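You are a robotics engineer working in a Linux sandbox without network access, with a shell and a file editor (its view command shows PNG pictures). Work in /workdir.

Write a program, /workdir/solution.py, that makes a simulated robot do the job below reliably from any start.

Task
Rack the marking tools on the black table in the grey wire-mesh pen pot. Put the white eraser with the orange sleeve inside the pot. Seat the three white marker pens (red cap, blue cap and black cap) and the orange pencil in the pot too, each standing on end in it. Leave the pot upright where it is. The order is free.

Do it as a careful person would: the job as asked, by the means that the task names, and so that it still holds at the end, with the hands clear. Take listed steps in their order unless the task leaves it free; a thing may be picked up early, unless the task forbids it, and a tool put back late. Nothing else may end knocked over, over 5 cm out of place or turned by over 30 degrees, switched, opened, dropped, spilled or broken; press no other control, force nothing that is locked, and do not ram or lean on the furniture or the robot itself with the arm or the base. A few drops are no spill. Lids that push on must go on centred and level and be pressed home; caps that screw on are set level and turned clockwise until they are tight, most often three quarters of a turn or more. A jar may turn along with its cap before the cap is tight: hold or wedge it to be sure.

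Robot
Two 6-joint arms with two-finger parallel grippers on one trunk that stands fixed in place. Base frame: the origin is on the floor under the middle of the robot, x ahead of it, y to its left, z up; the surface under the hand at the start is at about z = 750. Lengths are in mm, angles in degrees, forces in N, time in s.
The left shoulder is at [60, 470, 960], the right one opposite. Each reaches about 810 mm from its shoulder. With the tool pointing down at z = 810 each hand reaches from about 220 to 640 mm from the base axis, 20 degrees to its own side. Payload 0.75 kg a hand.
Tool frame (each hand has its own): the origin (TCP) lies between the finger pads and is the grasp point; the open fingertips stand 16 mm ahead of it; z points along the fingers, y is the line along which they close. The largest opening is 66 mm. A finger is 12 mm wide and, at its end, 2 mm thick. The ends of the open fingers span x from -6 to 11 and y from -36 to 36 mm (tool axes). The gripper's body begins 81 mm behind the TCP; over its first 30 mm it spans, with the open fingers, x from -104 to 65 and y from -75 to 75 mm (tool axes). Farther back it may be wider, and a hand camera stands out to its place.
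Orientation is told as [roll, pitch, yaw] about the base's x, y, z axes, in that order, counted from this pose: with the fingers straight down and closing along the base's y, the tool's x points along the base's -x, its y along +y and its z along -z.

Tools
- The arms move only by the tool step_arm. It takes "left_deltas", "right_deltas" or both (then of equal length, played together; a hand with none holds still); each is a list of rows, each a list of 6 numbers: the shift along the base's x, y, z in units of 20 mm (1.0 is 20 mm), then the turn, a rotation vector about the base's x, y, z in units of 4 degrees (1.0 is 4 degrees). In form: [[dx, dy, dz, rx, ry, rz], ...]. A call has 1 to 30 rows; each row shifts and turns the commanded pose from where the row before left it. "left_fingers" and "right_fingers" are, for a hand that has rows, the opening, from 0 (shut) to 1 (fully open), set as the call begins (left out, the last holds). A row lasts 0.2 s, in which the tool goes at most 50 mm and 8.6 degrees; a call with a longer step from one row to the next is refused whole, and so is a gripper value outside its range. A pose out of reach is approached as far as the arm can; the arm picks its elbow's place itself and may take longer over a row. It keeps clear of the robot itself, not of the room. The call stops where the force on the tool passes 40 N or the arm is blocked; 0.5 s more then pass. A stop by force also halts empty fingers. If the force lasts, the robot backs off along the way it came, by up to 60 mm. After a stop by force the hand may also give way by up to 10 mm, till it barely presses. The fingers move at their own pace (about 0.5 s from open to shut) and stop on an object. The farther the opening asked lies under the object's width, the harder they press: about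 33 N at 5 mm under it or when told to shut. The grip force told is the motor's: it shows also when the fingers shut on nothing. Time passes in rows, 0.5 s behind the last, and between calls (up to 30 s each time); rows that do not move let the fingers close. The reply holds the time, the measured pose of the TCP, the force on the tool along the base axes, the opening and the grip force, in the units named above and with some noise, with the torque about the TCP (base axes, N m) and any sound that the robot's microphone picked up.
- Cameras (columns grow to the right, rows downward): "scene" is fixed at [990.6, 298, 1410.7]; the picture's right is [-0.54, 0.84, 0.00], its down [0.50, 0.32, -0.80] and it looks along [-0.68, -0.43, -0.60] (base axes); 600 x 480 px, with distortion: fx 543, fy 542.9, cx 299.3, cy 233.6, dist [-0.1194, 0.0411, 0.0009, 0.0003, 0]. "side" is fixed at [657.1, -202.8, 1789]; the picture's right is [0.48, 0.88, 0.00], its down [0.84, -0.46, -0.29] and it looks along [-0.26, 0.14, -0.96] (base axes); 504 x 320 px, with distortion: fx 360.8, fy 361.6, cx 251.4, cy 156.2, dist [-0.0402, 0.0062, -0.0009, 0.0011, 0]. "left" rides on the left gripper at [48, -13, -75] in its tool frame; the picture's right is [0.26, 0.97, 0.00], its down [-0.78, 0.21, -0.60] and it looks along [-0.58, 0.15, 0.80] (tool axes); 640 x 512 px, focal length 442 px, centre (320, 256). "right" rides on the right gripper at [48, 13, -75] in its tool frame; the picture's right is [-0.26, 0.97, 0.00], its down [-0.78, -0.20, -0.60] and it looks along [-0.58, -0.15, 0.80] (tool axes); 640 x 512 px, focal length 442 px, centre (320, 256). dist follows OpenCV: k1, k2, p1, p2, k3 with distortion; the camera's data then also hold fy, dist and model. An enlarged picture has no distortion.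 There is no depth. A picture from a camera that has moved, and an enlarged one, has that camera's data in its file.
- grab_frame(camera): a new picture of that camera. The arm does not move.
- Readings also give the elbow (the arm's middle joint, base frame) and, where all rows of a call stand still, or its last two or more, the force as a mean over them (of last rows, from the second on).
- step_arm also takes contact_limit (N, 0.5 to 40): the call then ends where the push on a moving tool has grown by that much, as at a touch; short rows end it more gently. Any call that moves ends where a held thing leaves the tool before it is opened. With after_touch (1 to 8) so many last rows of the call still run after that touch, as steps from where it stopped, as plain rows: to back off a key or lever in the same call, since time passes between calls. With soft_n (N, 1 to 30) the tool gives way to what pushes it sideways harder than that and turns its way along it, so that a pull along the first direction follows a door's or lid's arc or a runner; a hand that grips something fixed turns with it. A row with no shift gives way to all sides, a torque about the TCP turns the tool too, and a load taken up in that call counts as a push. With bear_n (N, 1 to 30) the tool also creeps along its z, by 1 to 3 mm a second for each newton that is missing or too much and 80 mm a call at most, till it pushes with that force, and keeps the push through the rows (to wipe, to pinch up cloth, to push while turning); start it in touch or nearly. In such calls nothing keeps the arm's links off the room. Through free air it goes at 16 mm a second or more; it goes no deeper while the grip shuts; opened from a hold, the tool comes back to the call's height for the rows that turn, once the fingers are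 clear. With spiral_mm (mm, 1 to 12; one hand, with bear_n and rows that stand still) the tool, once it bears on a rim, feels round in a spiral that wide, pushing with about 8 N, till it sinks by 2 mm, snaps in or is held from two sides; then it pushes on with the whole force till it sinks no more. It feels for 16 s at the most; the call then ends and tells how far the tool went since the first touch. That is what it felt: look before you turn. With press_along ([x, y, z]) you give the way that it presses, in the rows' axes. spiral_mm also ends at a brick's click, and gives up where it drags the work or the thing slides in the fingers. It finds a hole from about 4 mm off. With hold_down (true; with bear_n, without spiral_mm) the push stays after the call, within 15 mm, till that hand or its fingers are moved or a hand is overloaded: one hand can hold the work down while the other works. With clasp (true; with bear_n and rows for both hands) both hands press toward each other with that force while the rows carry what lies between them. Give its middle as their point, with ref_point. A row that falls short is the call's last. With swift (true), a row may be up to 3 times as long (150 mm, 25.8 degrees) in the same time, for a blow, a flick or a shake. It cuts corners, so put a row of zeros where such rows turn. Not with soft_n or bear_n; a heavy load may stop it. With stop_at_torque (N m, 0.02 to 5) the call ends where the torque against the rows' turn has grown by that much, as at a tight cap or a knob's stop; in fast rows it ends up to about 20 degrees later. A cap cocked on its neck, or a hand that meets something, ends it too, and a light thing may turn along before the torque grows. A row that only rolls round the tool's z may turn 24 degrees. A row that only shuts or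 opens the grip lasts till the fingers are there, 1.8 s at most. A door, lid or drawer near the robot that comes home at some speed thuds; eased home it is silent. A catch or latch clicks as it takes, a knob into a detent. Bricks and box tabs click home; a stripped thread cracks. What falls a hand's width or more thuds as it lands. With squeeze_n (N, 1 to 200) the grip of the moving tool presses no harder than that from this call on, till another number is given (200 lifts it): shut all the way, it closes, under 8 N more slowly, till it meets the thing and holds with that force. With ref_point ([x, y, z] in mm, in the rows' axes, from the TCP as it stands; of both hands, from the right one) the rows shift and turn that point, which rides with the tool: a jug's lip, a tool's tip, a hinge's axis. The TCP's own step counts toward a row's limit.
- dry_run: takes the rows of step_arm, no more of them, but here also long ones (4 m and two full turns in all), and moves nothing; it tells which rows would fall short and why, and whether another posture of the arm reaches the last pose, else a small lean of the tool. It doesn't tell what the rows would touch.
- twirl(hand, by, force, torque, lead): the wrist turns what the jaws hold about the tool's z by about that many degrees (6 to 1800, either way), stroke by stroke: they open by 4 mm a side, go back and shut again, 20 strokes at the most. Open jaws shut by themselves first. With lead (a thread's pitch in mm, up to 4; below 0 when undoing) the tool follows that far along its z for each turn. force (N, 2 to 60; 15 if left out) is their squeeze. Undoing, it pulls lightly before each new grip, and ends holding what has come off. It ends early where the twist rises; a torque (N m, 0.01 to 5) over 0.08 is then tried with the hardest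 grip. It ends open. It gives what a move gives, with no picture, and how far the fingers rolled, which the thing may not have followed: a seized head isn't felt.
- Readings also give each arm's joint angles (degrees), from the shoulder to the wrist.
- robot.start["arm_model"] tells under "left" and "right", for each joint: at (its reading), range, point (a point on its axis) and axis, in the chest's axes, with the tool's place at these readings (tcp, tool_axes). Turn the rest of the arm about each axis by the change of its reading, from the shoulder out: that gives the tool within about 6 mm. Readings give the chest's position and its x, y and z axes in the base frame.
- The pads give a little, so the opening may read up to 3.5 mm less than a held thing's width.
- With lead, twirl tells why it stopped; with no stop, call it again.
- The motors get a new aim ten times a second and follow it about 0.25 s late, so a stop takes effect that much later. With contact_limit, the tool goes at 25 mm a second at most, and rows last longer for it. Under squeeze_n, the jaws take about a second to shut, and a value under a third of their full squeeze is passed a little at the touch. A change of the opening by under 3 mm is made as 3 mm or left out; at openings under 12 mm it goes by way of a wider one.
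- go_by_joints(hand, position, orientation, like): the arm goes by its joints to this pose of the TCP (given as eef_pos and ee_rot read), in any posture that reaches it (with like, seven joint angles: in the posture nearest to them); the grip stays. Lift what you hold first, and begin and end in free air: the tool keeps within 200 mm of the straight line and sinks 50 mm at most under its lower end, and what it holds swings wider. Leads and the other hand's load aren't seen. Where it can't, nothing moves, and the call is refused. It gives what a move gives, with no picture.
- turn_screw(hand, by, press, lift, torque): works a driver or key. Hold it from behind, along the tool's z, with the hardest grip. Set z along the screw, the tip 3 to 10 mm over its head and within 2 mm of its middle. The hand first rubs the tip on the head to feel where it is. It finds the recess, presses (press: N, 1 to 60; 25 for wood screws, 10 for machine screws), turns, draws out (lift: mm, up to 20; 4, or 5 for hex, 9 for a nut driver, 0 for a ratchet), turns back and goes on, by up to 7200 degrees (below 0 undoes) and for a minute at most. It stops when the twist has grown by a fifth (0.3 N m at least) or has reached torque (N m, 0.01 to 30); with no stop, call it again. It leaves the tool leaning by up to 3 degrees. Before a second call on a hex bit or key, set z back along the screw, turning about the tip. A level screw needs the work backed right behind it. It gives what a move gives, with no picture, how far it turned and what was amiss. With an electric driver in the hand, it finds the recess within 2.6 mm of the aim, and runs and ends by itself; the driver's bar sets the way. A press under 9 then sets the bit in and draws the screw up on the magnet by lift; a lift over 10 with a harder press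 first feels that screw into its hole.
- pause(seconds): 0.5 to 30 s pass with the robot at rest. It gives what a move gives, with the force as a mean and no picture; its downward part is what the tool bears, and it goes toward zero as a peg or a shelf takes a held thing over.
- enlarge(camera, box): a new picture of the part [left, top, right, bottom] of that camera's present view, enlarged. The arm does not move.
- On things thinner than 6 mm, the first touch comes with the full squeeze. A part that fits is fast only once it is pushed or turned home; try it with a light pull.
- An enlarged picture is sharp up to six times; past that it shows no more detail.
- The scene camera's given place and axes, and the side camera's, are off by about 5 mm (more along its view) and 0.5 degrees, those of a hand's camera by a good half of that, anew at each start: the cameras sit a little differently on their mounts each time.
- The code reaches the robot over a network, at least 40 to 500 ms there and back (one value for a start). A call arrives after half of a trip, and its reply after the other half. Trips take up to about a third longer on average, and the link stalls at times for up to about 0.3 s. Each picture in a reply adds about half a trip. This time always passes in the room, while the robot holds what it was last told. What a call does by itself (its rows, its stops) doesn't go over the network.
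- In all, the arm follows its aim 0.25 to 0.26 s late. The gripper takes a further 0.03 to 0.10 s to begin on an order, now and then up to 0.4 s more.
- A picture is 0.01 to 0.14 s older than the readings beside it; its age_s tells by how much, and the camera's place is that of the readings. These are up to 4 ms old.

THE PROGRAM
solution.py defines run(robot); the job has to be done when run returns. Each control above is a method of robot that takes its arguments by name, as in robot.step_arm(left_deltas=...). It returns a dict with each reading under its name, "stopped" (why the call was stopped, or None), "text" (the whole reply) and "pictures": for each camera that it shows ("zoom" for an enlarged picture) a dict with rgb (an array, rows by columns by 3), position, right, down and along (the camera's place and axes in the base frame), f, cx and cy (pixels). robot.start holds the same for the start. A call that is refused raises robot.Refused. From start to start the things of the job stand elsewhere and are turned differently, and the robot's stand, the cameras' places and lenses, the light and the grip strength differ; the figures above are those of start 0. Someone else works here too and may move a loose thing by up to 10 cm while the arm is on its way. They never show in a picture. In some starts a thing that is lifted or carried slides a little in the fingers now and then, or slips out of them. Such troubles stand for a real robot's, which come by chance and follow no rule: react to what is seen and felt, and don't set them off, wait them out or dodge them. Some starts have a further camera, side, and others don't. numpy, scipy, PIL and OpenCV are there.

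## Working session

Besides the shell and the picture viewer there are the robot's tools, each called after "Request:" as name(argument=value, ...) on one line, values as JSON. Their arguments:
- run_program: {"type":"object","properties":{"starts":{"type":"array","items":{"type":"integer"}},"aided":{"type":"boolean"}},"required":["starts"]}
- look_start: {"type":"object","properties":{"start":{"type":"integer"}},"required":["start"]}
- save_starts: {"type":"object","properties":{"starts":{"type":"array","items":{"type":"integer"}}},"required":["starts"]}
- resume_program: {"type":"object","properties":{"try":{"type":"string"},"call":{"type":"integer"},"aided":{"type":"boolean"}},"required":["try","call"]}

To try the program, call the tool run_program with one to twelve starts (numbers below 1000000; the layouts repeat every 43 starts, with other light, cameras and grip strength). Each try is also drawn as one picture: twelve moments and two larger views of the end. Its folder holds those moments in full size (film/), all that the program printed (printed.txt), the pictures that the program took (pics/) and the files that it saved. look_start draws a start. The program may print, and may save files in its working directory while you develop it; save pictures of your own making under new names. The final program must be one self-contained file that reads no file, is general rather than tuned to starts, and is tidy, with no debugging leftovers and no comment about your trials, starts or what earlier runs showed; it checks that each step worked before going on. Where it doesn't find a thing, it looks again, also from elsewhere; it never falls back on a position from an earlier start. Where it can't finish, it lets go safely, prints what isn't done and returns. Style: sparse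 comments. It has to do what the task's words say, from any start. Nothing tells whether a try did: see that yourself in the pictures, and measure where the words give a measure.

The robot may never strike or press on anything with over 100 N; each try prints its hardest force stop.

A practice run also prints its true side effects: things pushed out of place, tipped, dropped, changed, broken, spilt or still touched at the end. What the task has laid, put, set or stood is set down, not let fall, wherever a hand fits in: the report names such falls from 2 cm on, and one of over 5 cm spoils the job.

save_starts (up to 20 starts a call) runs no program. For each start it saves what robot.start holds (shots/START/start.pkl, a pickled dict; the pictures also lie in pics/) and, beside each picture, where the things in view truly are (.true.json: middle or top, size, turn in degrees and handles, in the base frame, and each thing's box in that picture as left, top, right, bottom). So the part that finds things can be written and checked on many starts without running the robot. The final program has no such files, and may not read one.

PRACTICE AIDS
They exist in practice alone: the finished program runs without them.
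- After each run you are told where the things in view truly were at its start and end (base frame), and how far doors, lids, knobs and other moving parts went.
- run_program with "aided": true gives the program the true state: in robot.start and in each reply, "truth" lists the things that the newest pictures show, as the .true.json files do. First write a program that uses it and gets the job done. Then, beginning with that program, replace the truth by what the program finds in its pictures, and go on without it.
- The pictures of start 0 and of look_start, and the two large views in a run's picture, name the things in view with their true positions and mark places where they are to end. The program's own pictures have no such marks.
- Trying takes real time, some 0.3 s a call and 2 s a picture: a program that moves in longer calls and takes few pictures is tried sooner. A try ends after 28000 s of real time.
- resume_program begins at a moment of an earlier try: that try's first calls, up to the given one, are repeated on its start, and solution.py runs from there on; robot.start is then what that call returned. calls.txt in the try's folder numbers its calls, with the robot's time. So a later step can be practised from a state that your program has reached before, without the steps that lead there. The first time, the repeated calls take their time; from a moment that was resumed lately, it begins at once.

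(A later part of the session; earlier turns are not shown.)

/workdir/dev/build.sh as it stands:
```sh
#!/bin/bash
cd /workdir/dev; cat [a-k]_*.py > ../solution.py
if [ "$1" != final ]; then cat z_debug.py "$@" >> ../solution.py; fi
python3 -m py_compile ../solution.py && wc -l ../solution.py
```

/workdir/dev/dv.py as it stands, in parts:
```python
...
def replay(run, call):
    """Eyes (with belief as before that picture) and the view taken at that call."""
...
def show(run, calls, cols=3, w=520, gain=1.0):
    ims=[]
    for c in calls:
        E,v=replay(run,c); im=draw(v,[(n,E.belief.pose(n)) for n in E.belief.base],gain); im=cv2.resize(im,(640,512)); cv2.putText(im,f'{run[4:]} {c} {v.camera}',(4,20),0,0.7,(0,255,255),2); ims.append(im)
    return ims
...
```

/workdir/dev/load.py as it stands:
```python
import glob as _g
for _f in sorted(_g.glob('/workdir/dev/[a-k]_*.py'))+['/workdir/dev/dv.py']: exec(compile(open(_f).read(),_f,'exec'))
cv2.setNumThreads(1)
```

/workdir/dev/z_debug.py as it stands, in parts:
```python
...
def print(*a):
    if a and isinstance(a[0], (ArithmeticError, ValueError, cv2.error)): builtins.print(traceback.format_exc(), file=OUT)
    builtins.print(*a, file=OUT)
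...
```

View /tmp/a.jpg

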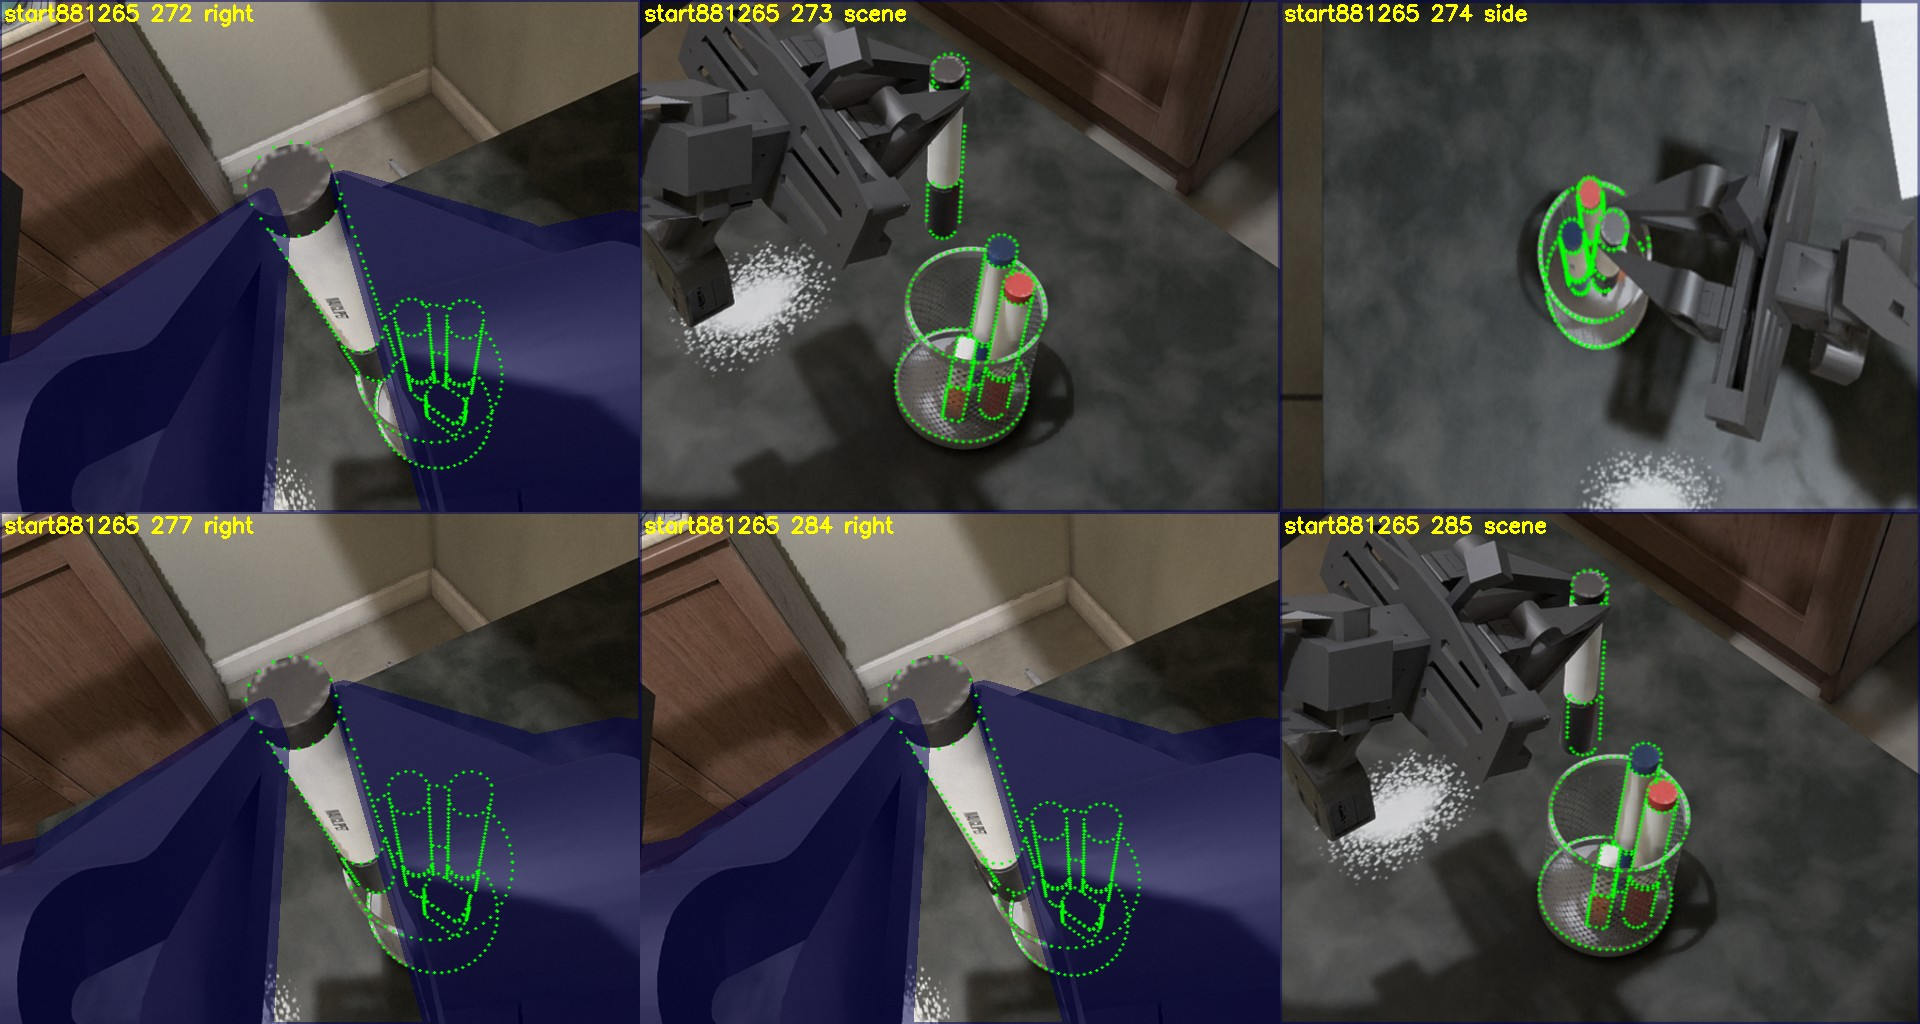

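```bash
cd /workdir/dev && cat > t71.py <<'EOF'
exec(open('load.py').read())
run=sys.argv[1]
ims=show(run,[277,284])
out=[]
for c,im in zip((277,284),ims):
    E,v=replay(run,c)
    raw=v.rgb if hasattr(v,'rgb') else None
    im=np.asarray(im)
    a=cv2.resize(im[300:480,300:480],None,fx=4,fy=4,interpolation=cv2.INTER_CUBIC)
    b=cv2.resize(np.asarray(raw)[300:480,300:480],None,fx=4,fy=4,interpolation=cv2.INTER_CUBIC)
    out.append(np.hstack([a.astype(np.uint8),np.clip(b[...,::-1]*1.5,0,255).astype(np.uint8)]))
cv2.imwrite('/tmp/a.jpg',np.vstack(out))
EOF
python3 t71.py 030_start881265; sed -n 1,135p c_model.py
```

```text
# ---------------------------------------------------------------- shapes
# An outline is a table of rows: point, tangent, outward direction, layer, weight, ridge width.

def outline_rows(points, tangent, outward, layer, weight=1.0, ridge=0.0):
    rows = np.empty((len(points), 12))
    rows[:, :3], rows[:, 3:6], rows[:, 6:9] = points, tangent, outward
    rows[:, 9:] = layer, weight, ridge
    return rows


class Rod:
    """Round about its x axis. Sides are (from, to, radii, layer), rings (place, radius, way, layer, is an end)."""

    def __init__(self, length, radius, sides, rings):
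        self.length, self.radius, self.sides, self.rings = length, radius, sides, rings
        self.rest, self.half = radius, vec(length / 2, radius, radius)
        x = np.linspace(-1, 1, int(length / max(radius, 5)) + 1) * (length / 2 - 0.7 * radius)
        self.balls = np.c_[x, 0 * x, 0 * x, 0 * x + radius]

    def outline(self, eye):
        x = vec(1, 0, 0)
        away = max(math.hypot(eye[1], eye[2]), self.radius + 1)
        front = unit(vec(0, eye[1], eye[2]))
        side = np.cross(x, front)
        out = []
        for s0, s1, r0, r1, layer in self.sides:
            t = np.linspace(0, 1, max(2, int((s1 - s0) / 4)))[:, None]
            s, r = s0 + (s1 - s0) * t, r0 + (r1 - r0) * t
            for sign in (-1, 1):
                n = sign * side * np.sqrt(1 - (r / away) ** 2) + front * r / away
                tangent = x + n * (r1 - r0) / (s1 - s0)
                out.append(outline_rows(s * x + r * n, tangent, n, layer, 0.4 if layer == DARK else 1))
        for s, r, way, layer, end in self.rings:
            faces_eye = end and (eye[0] - s) * way > 0
            limit = 0.75 * math.acos(r / away * (-1 if faces_eye else 1))
            a = np.linspace(-limit, limit, 7 if r > 5 else 3)[:, None]
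            n = (-front if faces_eye else front) * np.cos(a) + side * np.sin(a)
            out.append(outline_rows(s * x + r * n, np.cross(x, n), way * x, layer, 0.4 if layer == DARK else 1))
        return np.vstack(out)


def marker(colour):
    sides = [(-57, 16, 8.55, 8.55, WHITE), (24, 61, 8.9, 8.9, colour), (-66, -61, 8.55, 8.55, colour)]
    rings = [(-59.5, 8.55, -1, WHITE, False), (18.5, 8.55, 1, WHITE, False),
             (-67.5, 8.4, -1, colour, True), (67.3, 7.2, 1, colour, True)]
    if colour != DARK:
        rings.append((21.2, 8.9, -1, colour, False))
    return Rod(135, 9, sides, rings)


def pencil():
    sides = [(-45, 44, 3.75, 3.75, ORANGE), (49, 57, 2.9, 1.5, GREY), (-62.5, -59.5, 3.2, 3.2, GREY)]
    rings = [(-47.5, 3.7, -1, ORANGE, False), (-64, 2.4, -1, GREY, True), (60, 0.9, 1, GREY, False)]
    return Rod(128, 3.6, sides, rings)


class Eraser:
    length, radius, rest, half = 62, 11, 6, vec(31, 11, 6)
    balls = np.array([(x, y, 0, 6.5) for x in np.linspace(-26, 26, 9) for y in (-5.5, 0, 5.5)])

    # Boxes: from, to, half width, half height, layer, and the ends that belong to them.
    parts = ((-30.3, 7.3, 11.2, 6.1, ORANGE, ()),
             (7.3, 30.8, 10.6, 5.6, WHITE, (1,)),
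             (-30.8, -30.3, 10.6, 5.6, WHITE, (-1,)))

    def __init__(self):
        self.edges = []
        for x0, x1, hy, hz, layer, capped in self.parts:
            mid, half, axes = vec((x0 + x1) / 2, 0, 0), vec((x1 - x0) / 2, hy, hz), np.eye(3)
            for k, a, b in itertools.product(np.flatnonzero(half > 2), (-1, 1), (-1, 1)):
                faces = axes[(k + 1) % 3] * a, axes[(k + 2) % 3] * b
                t = np.linspace(-1, 1, int(half[k] / 1.7))[:, None] * (half[k] - 2)
                points = mid + sum(faces) * half + t * axes[k]
                shown = [n[0] in capped if n[0] else half[0] > 2 for n in faces]
                rows = [outline_rows(points, axes[k], n, layer) for n in faces[::-1]]
                self.edges.append((points[0], faces, shown, rows))

    def outline(self, eye):
        out = []
        for point, faces, shown, rows in self.edges:
            seen = [show and (eye - point) @ n > 0 for n, show in zip(faces, shown)]
            if seen[0] != seen[1]:
                out.append(rows[int(seen[1])])
        return np.vstack(out or rows)


class Pot:
    radius, inner, height, floor, rest = 41, 37.5, 98, 4, 0
    balls = np.array([(*(39.3 * bearing(rad(a))[:2]), z, 2) for a in range(0, 360, 20) for z in (0, 97)])

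    def outline(self, eye):
        a = np.linspace(0, 2 * math.pi, 60, endpoint=False)
        n = np.c_[np.cos(a), np.sin(a), 0 * a]
        tangent = np.cross(UP, n)
        return np.vstack([outline_rows(39.3 * n + 97.6 * UP, tangent, n, GREY, 1, 3.0),
                          outline_rows(40.7 * n + 10.8 * UP, tangent, n, GREY, 0.7)])


CAPS = {"red marker": RED, "blue marker": BLUE, "black marker": DARK}
SHAPES = {"pot": Pot(), "eraser": Eraser(), "pencil": pencil(), **{name: marker(cap) for name, cap in CAPS.items()}}
TOOLS = [name for name in SHAPES if name != "pot"]
POT = SHAPES["pot"]
NO_BALL = vec(0, 0, 0, 1)


def placed(balls, pose):
    return np.c_[pose(balls[:, :3]), balls[:, 3]]


def depths(balls, others):
    """How deep each of these balls lies in any of the others."""
    return (balls[:, 3:] + others[:, 3] - cdist(balls[:, :3], others[:, :3])).max(1)


def lying(name, x, y, yaw):
    return Pose((x, y, TABLE + SHAPES[name].rest), rot_z(yaw))


def resting(name, pose):
    """The nearest pose in which a thing rests on the table."""
    if name != "eraser" and on_end(pose):
        return pose.moved(UP * (TABLE - ends(name, pose)[0][2]))
    if name != "eraser":
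        return lying(name, *pose.p[:2], heading(pose.R[:, 0]))
    k = np.argmax(np.abs(pose.R[2]))
    R = rot_of(turn_between(pose.R[:, k] * np.sign(pose.R[2, k]), UP)) @ pose.R
    return Pose((*pose.p[:2], TABLE + Eraser.half[k]), R)


def on_end(pose):
    return abs(pose.R[2, 0]) > 0.7
```

View /tmp/a.jpg

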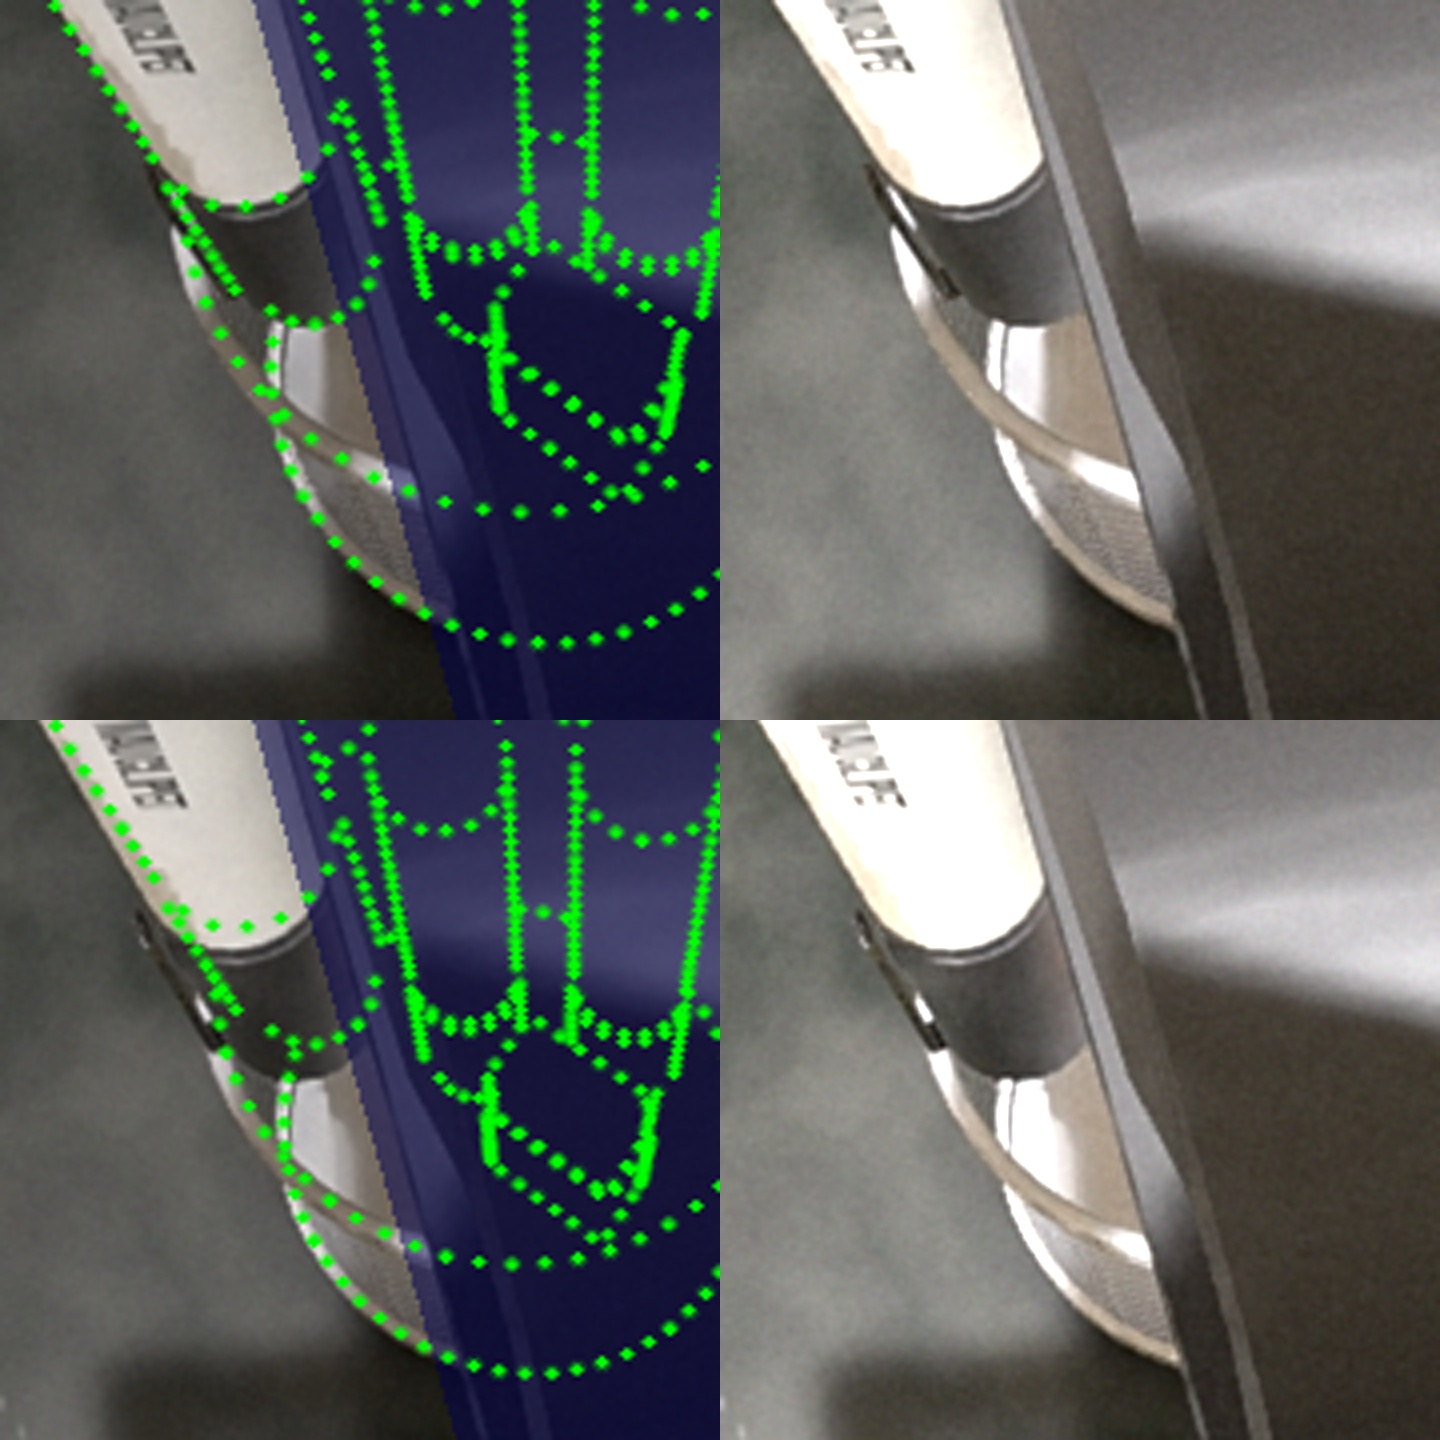

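```bash
cd /workdir/dev && cat i_plan.py
```

```text
# ---------------------------------------------------------------- planning

STAND_FRONT, STAND_TOP = 178, 845
AZIMUTHS = np.radians(np.arange(-165, 181, 15))
SAFE_LOW, SAFE_HIGH = vec(305, -400), vec(590, 300)

# Tilts, leans and skews of the tool on a lying thing.
USUAL_ANGLES = (0, 12, 24, 36, 47), (0, 8), (0, 20)
ALL_ANGLES = (0, 8, 16, 24, 32, 40, 45, 49, 52), (0, 6, 12, 16), (0, 10, 20, 30, 38)


class Room:
    """What the hands have to keep clear of."""

    def __init__(self, belief, skip=(), bumps=()):
        self.pot = belief.pose("pot").p if "pot" in belief.base else None
        self.balls = np.vstack([*belief.balls(skip).values(), *bumps, NO_BALL])

    def gap(self, balls, table=True):
        (x, y, z), r = balls[:, :3].T, balls[:, 3]
        gaps = [np.maximum(x - STAND_FRONT, z - STAND_TOP),
                np.maximum(np.hypot(x - 60, np.abs(y) - 470) - 100, z - 1000),
                (cdist(balls[:, :3], self.balls[:, :3]) - self.balls[:, 3]).min(1)]
        if table:
            gaps.append(z - TABLE)
        if self.pot is not None:
            gaps.append(wall_gap(x - self.pot[0], y - self.pot[1], z))
        return float((np.min(gaps, 0) - r).min())

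    def veiled(self, eye, points):
        """The share of these points on the table that the eye sees only through the pot."""
        if self.pot is None or not len(points):
            return 0.0
        t = np.linspace(0, POT.height / (eye[2] - TABLE), 12)[:, None, None]
        return (norm((points + t * (eye - points) - self.pot)[..., :2], axis=2) < POT.radius + 5).any(0).mean()

    def arm_gap(self, hand, q, tool, carried=None):
        balls = [finger_balls(FULL_OPENING), body_balls(hand)] + ([] if carried is None else [carried])
        return self.gap(np.vstack([placed(np.vstack(balls), tool), link_balls(hand, q)]))


def wall_gap(x, y, z):
    across = np.hypot(x, y) - (POT.radius + POT.inner) / 2
    return np.hypot(across, np.maximum(z - TABLE - POT.height + 1.7, 0)) - 1.8


def route(belief, hand, goal, room, carried=None):
    """How far the shoulder has to rise on the way to a posture."""
    start, ts = belief.q[hand], np.linspace(0, 1, 25)
    best = (-math.inf, 0)
    for lift in np.radians([0, 5, 10, 16, 24, 34, 46]):
        path = [between(start, goal, lift, t) for t in ts]
        gaps = np.array([room.arm_gap(hand, q, belief.tool(hand, q=q), carried) for q in path])
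        wanted = np.minimum(35, np.minimum(gaps[0] - 4 + 150 * ts, gaps[-1] - 4 + 150 * (1 - ts)))
        best = max(best, (min((gaps - wanted).min(), 0), -lift))
        if best[0] >= 0:
            break
    return -best[1]


def viewpoint(belief, hand, target, azimuth, tilt, distance, rolled=False, watched=()):
    """The posture nearest to the wished one from which the hand's camera sees a target past the fingers."""
    best, room = (math.inf, None), Room(belief)
    for turn in np.radians([0, 20, -20, 45, -45, 75, -75, 110, -110, 150, -150]):
        for more in np.radians([0, 15, -20, 30, 45]):
            for farther in (0, 50, 110, 190):
                R = pointing(azimuth + turn, tilt + more) @ rot_z(math.pi * rolled)
                ray = vec(48, 0, -75) + (distance + farther) * vec(-0.4, 0, 0.92)
                tool = Pose(target - R @ ray, R)
                q = belief.joints(hand, tool)
                cost = abs(turn) + 1.5 * abs(more) + farther / 120 + awkwardness(q)
                cost += 4 * room.veiled(tool(vec(48, 0, -75)), watched)
                if cost < best[0] and room.arm_gap(hand, q, tool) > 45:
                    best = (cost, q)
    return best[1]


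def grip_width(name, grip):
    return 2 * float(SHAPES[name].half @ np.abs(grip.R[1]))


def squared(grip):
    """The grip as the closing fingers leave it: centred and flat against the pads."""
    k = 1 + np.argmax(np.abs(grip.R[1, 1:]))
    turn = turn_between(grip.R[:, k] * np.sign(grip.R[1, k]), vec(0, 1, 0))
    turned = Pose(PINCH, rot_of(turn)) @ grip.moved(-PINCH)
    return Pose(turned.p * (1, 0, 1), turned.R)


def foot_of(name, grip):
    """The free end of a held thing and the direction from it to the fingers, in the tool frame."""
    back = grip.R[:, 0] * -math.copysign(1, grip.p @ grip.R[:, 0])
    return grip.p - back * SHAPES[name].length / 2, back


def slant_of(name, grip):
    back = foot_of(name, grip)[1]
    return math.atan2(back[0], -back[2])


class Grasp:
    """The pose of a thing in the tool frame as the fingers reach it, and where it is to go next."""

    def __init__(self, name, grip, cost, goal, opening=None):
        self.name, self.grip, self.cost, self.goal = name, grip, cost, goal
        self.width = grip_width(name, squared(grip))
        self.opening = opening or self.width + 16

    def tool(self, pose):
        return pose @ self.grip.inv()


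def side_grasp(name, pose, cost, goal, end, tilt, inset, rolled=False, lean=0, skew=0):
    """The tool points along a lying thing, or skew to it, with its fingertips on the table at inset from one end."""
    along = -end * unit(pose.R[:, 0] * (1, 1, 0))
    across, ahead, sine = np.cross(UP, along), bearing(heading(along) + rad(skew)), math.sin(rad(skew))
    width, height = 2 * SHAPES[name].half @ np.abs(across @ pose.R), 2 * (pose.p[2] - TABLE)
    rear = height * (1 if name == "eraser" else 0.75) * math.tan(rad(tilt + (20 if rolled else 13)))
    front = 11 * math.cos(rad(tilt))
    opening = (width + 16 - max(abs(skew) / 7, abs(lean) / 3) + (rear + front) * abs(sine)) / math.cos(rad(skew))
    rise = (opening + width) / 2 * math.sin(rad(abs(lean))) / (0.45 * height)
    leaning = rot_of(ahead * rad(lean))
    R = leaning @ pointing(heading(ahead), rad(tilt)) @ rot_z(math.pi * rolled)
    spot = pose.p - along * (SHAPES[name].length / 2 - inset) + across * sine * (rear - front) / 2
    tool = Pose(spot - R @ vec(-3 if rolled else 8, 0, 16), R)
    tool = tool.moved(leaning[:, 2] * (TABLE - placed(finger_points(opening), tool)[:, 2].min()) / leaning[2, 2])
    holds = rise < (1.5 if name == "eraser" else 1) and opening <= FULL_OPENING
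    cost += 1.5 * rise ** 3 + (skew / 30) ** 2 if holds else math.inf
    return Grasp(name, tool.inv() @ pose, cost, goal, opening)


def top_grips(name, pose, tilts):
    """Grips from above on a thing that stands, across the eraser's thin side; each with its tilt and cost."""
    foot, top = ends(name, pose)
    inset = 9 if name == "eraser" else 22 if name == "pencil" and pose.R[2, 0] > 0 else 14
    upright = rot_of(turn_between(UP, top - foot))
    for turn, tilt, rolled in itertools.product(range(0, 360, 180 if name == "eraser" else 45), tilts, (0, 1)):
        R = upright @ pointing(heading(pose.R[:, 1]) + rad(turn), rad(tilt)) @ rot_z(math.pi * rolled)
        tool = Pose(top - inset * unit(top - foot) - R @ vec(2.5, 0, 16), R)
        yield tool.inv() @ pose, tilt, 0.3 * rolled + 6 * abs(R[2, 1])


def onward_grasps(name, pose):
    """Grasps by one end, from which a thing goes into the pot or, if it is the lying eraser, onto its end."""
    if on_end(pose):
        return [Grasp(name, grip, cost, "pot") for grip, _, cost in top_grips(name, pose, (16, 8, 23, 0, 31, 40))]
    if name == "eraser":
        return [side_grasp(name, pose, abs(tilt - 42) / 30, "stand", end, tilt, 9)
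                for end in (1, -1) for tilt in (42, 48, 35)]
    return [side_grasp(name, pose, abs(tilt - 40) / 60, "pot", end, tilt, 22 if name == "pencil" and end > 0 else 13)
            for end in (1, -1) for tilt in (40, 47, 32, 24)]


def relay_grasps(name, pose, tilts, leans, skews):
    """Grasps that serve only to lay a thing down in a handier place."""
    if on_end(pose):
        return [Grasp(name, grip, cost + tilt / 60, "stand" if name == "eraser" else "lay")
                for grip, tilt, cost in top_grips(name, pose, tilts)]
    middle = SHAPES[name].length / 2
    leans, skews = ({sign * angle for angle in angles for sign in (1, -1)} for angles in (leans, skews))
    ways = itertools.product((1, -1), tilts, (middle, 0.3 * middle + 2), (False, True), leans, skews)
    return [side_grasp(name, pose, 0.3 * rolled + 0.4 * (inset < middle) + abs(tilt - 12) / 80, "lay",
                       end, tilt, inset, rolled, lean, skew)
            for end, tilt, inset, rolled, lean, skew in ways if abs(skew) < 2 * inset]


class Placing:
    """Where a held thing is set down, along which line it comes, and how far it keeps aside at the rim."""

    def __init__(self, cost=math.inf, pose=None, way=UP, goal="pot", aside=0 * UP):
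        self.cost, self.pose, self.way, self.goal, self.aside = cost, pose, way, goal, aside

    def tool(self, grip, height=0.0):
        return (self.pose @ grip.inv()).moved(self.way * height / self.way[2] + self.aside * (height > 60))


def line_gaps(room, feet, leans, radius):
    """The room about pens that stand at these places from the pot's middle, with these slopes."""
    near = room.balls[norm(room.balls[:, :2] - room.pot[:2], axis=1) < 70] - (*room.pot[:2], FLOOR, 0)
    gap = POT.inner - radius - np.maximum(norm(feet, axis=1), norm(feet + leans * (POT.height - POT.floor), axis=1))
    feet, ways = np.c_[feet, 0 * gap], unit(np.c_[leans + 0 * feet, 0 * gap + 1])
    for ball in near:
        gap = np.minimum(gap, norm(np.cross(ball[:3] - feet, ways), axis=1) - ball[3] - radius)
    return gap


def free_lines(name, room, later):
    """Feet on the pot's floor and directions along which a pen goes in, with their costs."""
    r, depth = SHAPES[name].radius, POT.height - POT.floor
    spots = grid(32.5, 2.5)
    upright = line_gaps(room, spots, 0, r)
    spots = spots[(upright > min(upright.max() - 2, -6)) & (norm(spots, axis=1) < POT.inner - r - 0.5)]
    leans = np.array([(0, 0)] + [math.tan(rad(lean)) * bearing(rad(a))[:2]
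                                 for lean in (4, 8, 12, 16) for a in range(0, 360, 30)])
    cost = np.zeros(len(spots))
    if later:
        others = grid(25, 5)
        others = others[norm(others, axis=1) < 26]
        kept = np.minimum(line_gaps(room, others, 0, 9), (cdist(spots, others) - 18) / 3)
        if later > 1:
            kept = np.minimum(np.minimum(kept[:, :, None], kept[:, None]), (cdist(others, others) - 18) / 3).max(2)
        cost = 0.2 * np.maximum(5.5 - kept.max(1), 0) ** 2
    feet, cost, leans = np.repeat(spots, len(leans), 0), np.repeat(cost, len(leans)), np.tile(leans, (len(spots), 1))
    gap, steep, top = line_gaps(room, feet, leans, r), norm(leans, axis=1), feet + leans * depth
    ahead = (top * unit(leans)).sum(1)
    topple = np.sqrt(np.maximum(ahead ** 2 + (POT.inner - r) ** 2 - (top ** 2).sum(1), 0)) - ahead
    if name == "pencil":
        cost += np.where(steep > 0.1, 0.06 * topple + 1 - ahead / (norm(top, axis=1) + 1), 3)
    else:
        cost += np.where(steep > 0.1, 1 + 0.06 * topple, 8 * steep)
    cost += 0.25 * np.maximum(5.5 - gap, 0) ** 2
    if later:
        shoulder = min(SHOULDER.values(), key=lambda s: norm(s - room.pot))
        cost += 0.04 * (25 - feet @ unit(unit((room.pot - shoulder)[:2]) + (0.5, 0)))
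    order = np.argsort(cost)
    kinds = np.c_[np.round(feet / 7.5), np.round(top / 12)][order]
    order = order[np.sort(np.unique(kinds, axis=0, return_index=True)[1])][:120]
    return [(cost[k] - cost.min(), vec(*(feet[k] + room.pot[:2]), FLOOR), unit(np.r_[leans[k], 1]))
            for k in order if gap[k] > min(gap.max() - 2, 0.5)]


class Planner:
    """Chooses grasps and placings for one thing, as the room stands now."""

    def __init__(self, eyes, name, bumps, wary):
        self.belief, self.name, self.room = eyes.belief, name, Room(eyes.belief, [name], bumps)
        self.bare, self.clear, self.known = eyes.bare, eyes.clear, {}
        self.cameras = [view.told.p for view in eyes.fixed.values()]
        self.wish_to_see = 6 if wary else 1.5 if name == "pencil" else 0.5
        later = sum("marker" in other and other not in eyes.racked and other != name for other in TOOLS)
        self.lines = None if name == "eraser" else free_lines(name, self.room, later)

    def hand_cost(self, hand, tool, opening, way=UP, rises=(0, 25, 60)):
        """Awkwardness and closeness to other things, in a pose and on the way down to it."""
        tools = [tool.moved(rise * way) for rise in rises]
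        joints, cost = [], 0.0
        for raised in tools:
            joints.append(self.belief.joints(hand, raised))
            cost += awkwardness(joints[-1]) * 1.4 / len(rises)
            if cost == math.inf:
                return cost
        fingers = finger_points(opening)
        roomy = 6 if norm((tool.p - self.room.pot)[:2]) < 50 else 12
        for raised, q in zip(tools, joints):
            tips = self.room.gap(placed(fingers, raised), table=False)
            if tips <= 1.5:
                return math.inf
            body = self.room.gap(np.vstack([placed(body_balls(hand), raised), link_balls(hand, q)]))
            if body < 6:
                return math.inf
            cost += max(0, 1 - tips / roomy) + max(0, 1 - body / 20)
        low = placed(fingers, tool)
        low = low[low[:, 2] < TABLE + 9]
        return cost + (3 * max(0, 1 - self.clear(low).min() / 8) if len(low) else 0)

    def eraser_into_pot(self, hand, grip):
        """The eraser stays upright while the fingers take it as far down as they fit."""
        opening = grip_width("eraser", grip) + 5
        foot, back = foot_of("eraser", grip)
        R = pointing(0, slant_of("eraser", grip)) @ rot_z(math.pi)
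        R = rot_of(turn_between(R @ back, UP)) @ R
        points = placed(np.vstack([finger_points(opening), placed(Eraser.balls, grip)]), Pose(-R @ foot, R))
        options = {}
        for x, y in grid(24, 1.5)[np.abs(grid(24, 1.5)[:, 1]) < 5]:
            for drop in range(0, 43, 3):
                across, z = np.hypot(points[:, 0] + x, points[:, 1] + y), points[:, 2] + FLOOR + drop
                outside = (across > POT.inner) & (z < TABLE + POT.height)
                gap = (np.where(outside, -9, wall_gap(across, 0, z)) - points[:, 3]).min()
                if gap > 1.6:
                    cost = drop / 4 + 0.25 * max(4 - gap, 0) ** 2 + (20 - abs(x)) / 25
                    options.setdefault((x // 8, drop // 9), []).append((cost, x, y, drop))
        best = Placing()
        for cost, x, y, drop in sorted(map(min, options.values())):
            slope = np.clip(R[0, 2] / R[2, 2], (-17 - x) / POT.height, (17 - x) / POT.height)
            for azimuth in AZIMUTHS if best.pose is None else ():
                tool = Pose(self.room.pot * (1, 1, 0), rot_z(azimuth)) @ Pose(vec(x, y, FLOOR + drop) - R @ foot, R)
                way = unit(slope * bearing(azimuth) + UP)
                total = cost + self.hand_cost(hand, tool, opening, way, (0, 15, 135))
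                swept = np.vstack([placed(Eraser.balls, (tool @ grip).moved(rise * way)) for rise in (0, 60)])
                if total < best.cost and depths(swept, self.room.balls).max() < -1:
                    best = Placing(total, tool @ grip, way)
        return best

    def obscurity(self, hand, tool, grip):
        """How badly the fixed cameras would show a held pen swinging in the fingers."""
        q, (foot, back) = self.belief.joints(hand, tool), foot_of(self.name, grip)
        if q is None:
            return 1.0
        points = tool(foot + np.linspace(0, 70, 6)[:, None] * back)
        arm = arm_balls(hand, q, tool, grip_width(self.name, grip))
        shown = max(np.mean(~behind(eye, points, arm)) * abs(unit(eye - points[0]) @ tool.R[:, 1])
                    for eye in self.cameras)
        return max(1 - shown / 0.35, 0)

    def pen_into_pot(self, hand, grip):
        foot, back = foot_of(self.name, grip)
        turns = []
        for azimuth in AZIMUTHS:
            R = pointing(azimuth, slant_of(self.name, grip)) @ rot_z(math.pi)
            tools = [Pose(self.room.pot + 60 * UP + x * bearing(azimuth) - R @ foot, R) for x in (0, -25)]
            if min(awkwardness(self.belief.joints(hand, tool)) for tool in tools) < 3:
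                turns.append((self.wish_to_see * self.obscurity(hand, tools[0].moved(90 * UP), grip), R))
        least = min((unseen for unseen, _ in turns), default=0)
        options = [(cost + drop / 6 + unseen - least, R, spot + way * drop, way)
                   for unseen, R in turns for cost, spot, way in self.lines for drop in (0, 7, 14)]
        best = Placing()
        for cost, R, spot, way in sorted(options, key=lambda entry: entry[0]):
            if cost > best.cost - 0.1:
                break
            R = rot_of(turn_between(R @ back, way)) @ R
            tool = Pose(spot - R @ foot, R)
            cost += self.hand_cost(hand, tool, grip_width(self.name, grip) + 8, way, (0, 25, 150))
            if cost < best.cost:
                shifts, radius = grid(8, 1), SHAPES[self.name].radius
                gaps = line_gaps(self.room, (spot - self.room.pot)[:2] + shifts, way[:2] / way[2], radius)
                aside = shifts[np.argmax(np.minimum(gaps, 11) - 0.1 * norm(shifts, axis=1))]
                best = Placing(cost, tool @ grip, way, aside=np.r_[aside, 0])
        return best

    def onto_table(self, hand, grip, goal):
        """A bare spot from which the thing is easily taken further, lying or standing."""
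        name, slant = self.name, slant_of(self.name, grip)
        if goal == "stand":
            R = pointing(0, slant) @ rot_z(math.pi)
        else:
            R = pointing(0, -slant % math.pi - math.pi / 2)
        rest = resting(name, Pose(R=R @ grip.R))
        if name != "eraser":
            rest = Pose(rest.p, rot_of(turn_between(R @ grip.R[:, 0], rest.R[:, 0])) @ R @ grip.R)
        opening = grip_width(name, grip) + 10
        rest = rest.moved(UP * max(0, TABLE - 1 - placed(finger_points(opening), rest @ grip.inv())[:, 2].min()))
        spots = grid(420, 30) + (450, 0)
        spots = spots[((spots > SAFE_LOW) & (spots < SAFE_HIGH)).all(1)]
        options, here = [], self.belief.pose(name).p
        for azimuth in AZIMUTHS:
            balls = placed(SHAPES[name].balls, Pose(R=rot_z(azimuth) @ rest.R))[:, :2] + spots[:, None]
            others = cdist(balls.reshape(-1, 2), self.room.balls[:, :2]).min(1).reshape(len(spots), -1) - 9
            margin = np.min([self.bare(balls), others, norm(balls - self.room.pot[:2], axis=2) - POT.radius - 15,
                             np.minimum(balls - SAFE_LOW, SAFE_HIGH - balls).min(2) + 40], (0, 2)) - SHAPES[name].radius
            cost = 2.5 * np.maximum(1 - margin / 45, 0) + norm(spots - here[:2], axis=1) / 400
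            options += [(c, azimuth, *spot) for c, spot in zip(cost[margin > 14], spots[margin > 14])]
        best, nexts = Placing(), onward_grasps(name, resting(name, rest))
        least = min(grasp.cost + self.onward_cost(taker, grasp, True) for taker in HANDS for grasp in nexts)
        tried = 0
        for cost, azimuth, x, y in sorted(options):
            if cost + least > best.cost - 0.5 - tried / 100 or least == math.inf:
                break
            pose = Pose((x, y, 0), rot_z(azimuth)) @ rest
            cost += self.hand_cost(hand, pose @ grip.inv(), opening)
            if cost < best.cost:
                tried += 1
                cost += self.best_grasp(resting(name, pose), nexts, best.cost - cost, rough=True)[0]
                if cost < best.cost:
                    best = Placing(cost, pose, UP, goal)
        return best

    def placing(self, hand, grip, goal):
        if goal != "pot":
            return self.onto_table(hand, grip, goal)
        return self.eraser_into_pot(hand, grip) if self.name == "eraser" else self.pen_into_pot(hand, grip)

    def onward_cost(self, hand, grasp, rough):
        grip = squared(grasp.grip)
        if grasp.goal != "pot" and rough:
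            distances = {side: norm(self.room.pot - SHOULDER[side]) for side in HANDS}
            return 1 + min((distances[hand] - min(distances.values())) / 25, 2)
        if grasp.goal != "pot":
            return self.placing(hand, grip, grasp.goal).cost
        key = (hand, *np.round(foot_of(self.name, grip)[0]))
            self.known[key] = self.placing(hand, grip, "pot").cost

    def best_grasp(self, pose, grasps, bound=math.inf, rough=False, tries=8):
        options = [(grasp.cost + self.hand_cost(hand, grasp.tool(pose), grasp.opening), hand, grasp)
                   for hand in HANDS for grasp in grasps if grasp.cost < bound]
        best, balls = (math.inf, None, None), SHAPES[self.name].balls
        gap = min(self.room.gap(placed(balls, pose), table=False), 5)
        for cost, hand, grasp in sorted(options, key=lambda entry: entry[0]):
            if cost >= min(best[0], bound) or tries <= 0 and best[1]:
                break
            if self.room.gap(placed(balls, grasp.tool(pose) @ squared(grasp.grip)), table=False) < gap - 3:
                continue
            tries -= 1
            cost += self.onward_cost(hand, grasp, rough)
            if cost < best[0]:
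                best = (cost, hand, grasp)
        return best

    def grasp(self, failed, relays):
        """The hand and the grasp, if any, that bring the thing into the pot most surely; failed grasps are shunned."""
        pose = self.belief.pose(self.name)

        def fresh(grasps):
            for grasp in grasps:
                grasp.cost += 2 * sum(not differs(grasp.tool(pose), other, 20, 29) for other in failed)
            return grasps

        direct = fresh(onward_grasps(self.name, pose))
        cost, hand, grasp = self.best_grasp(pose, direct, tries=2 if direct[0].goal != "pot" else 8)
        detour = 2.5 + 3 * relays
        for tolerable, angles in ((1, USUAL_ANGLES), (5, ALL_ANGLES)):
            if cost > detour + tolerable:
                other = self.best_grasp(pose, fresh(relay_grasps(self.name, pose, *angles)), cost - detour, tries=1)
                if other[0] + detour < cost:
                    cost, hand, grasp = other[0] + detour, *other[1:]
        return hand, grasp
```

```bash
cd /workdir/dev && cat x3.py && mkdir -p old/v24 && cp [a-k]_*.py old/v24/ && ./build.sh x3.py && python3 -c "
print([(s,s%43) for s in (887459,892021, 93028, 100535, 962398, 820533, 823280, 565106, 286132, 658529, 965406, 579870, 128381, 369483, 60133, 869417)])"
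```

```text
def extra(job, spy, hook):
    del job.eyes.fixed['side']
    job.parked = {hand: job.eyes.parking(hand) for hand in HANDS}
2426 ../solution.py
[(887459, 25), (892021, 29), (93028, 19), (100535, 1), (962398, 15), (820533, 7), (823280, 2), (565106, 0), (286132, 10), (658529, 27), (965406, 13), (579870, 15), (128381, 26), (369483, 27), (60133, 19), (869417, 0)]
```

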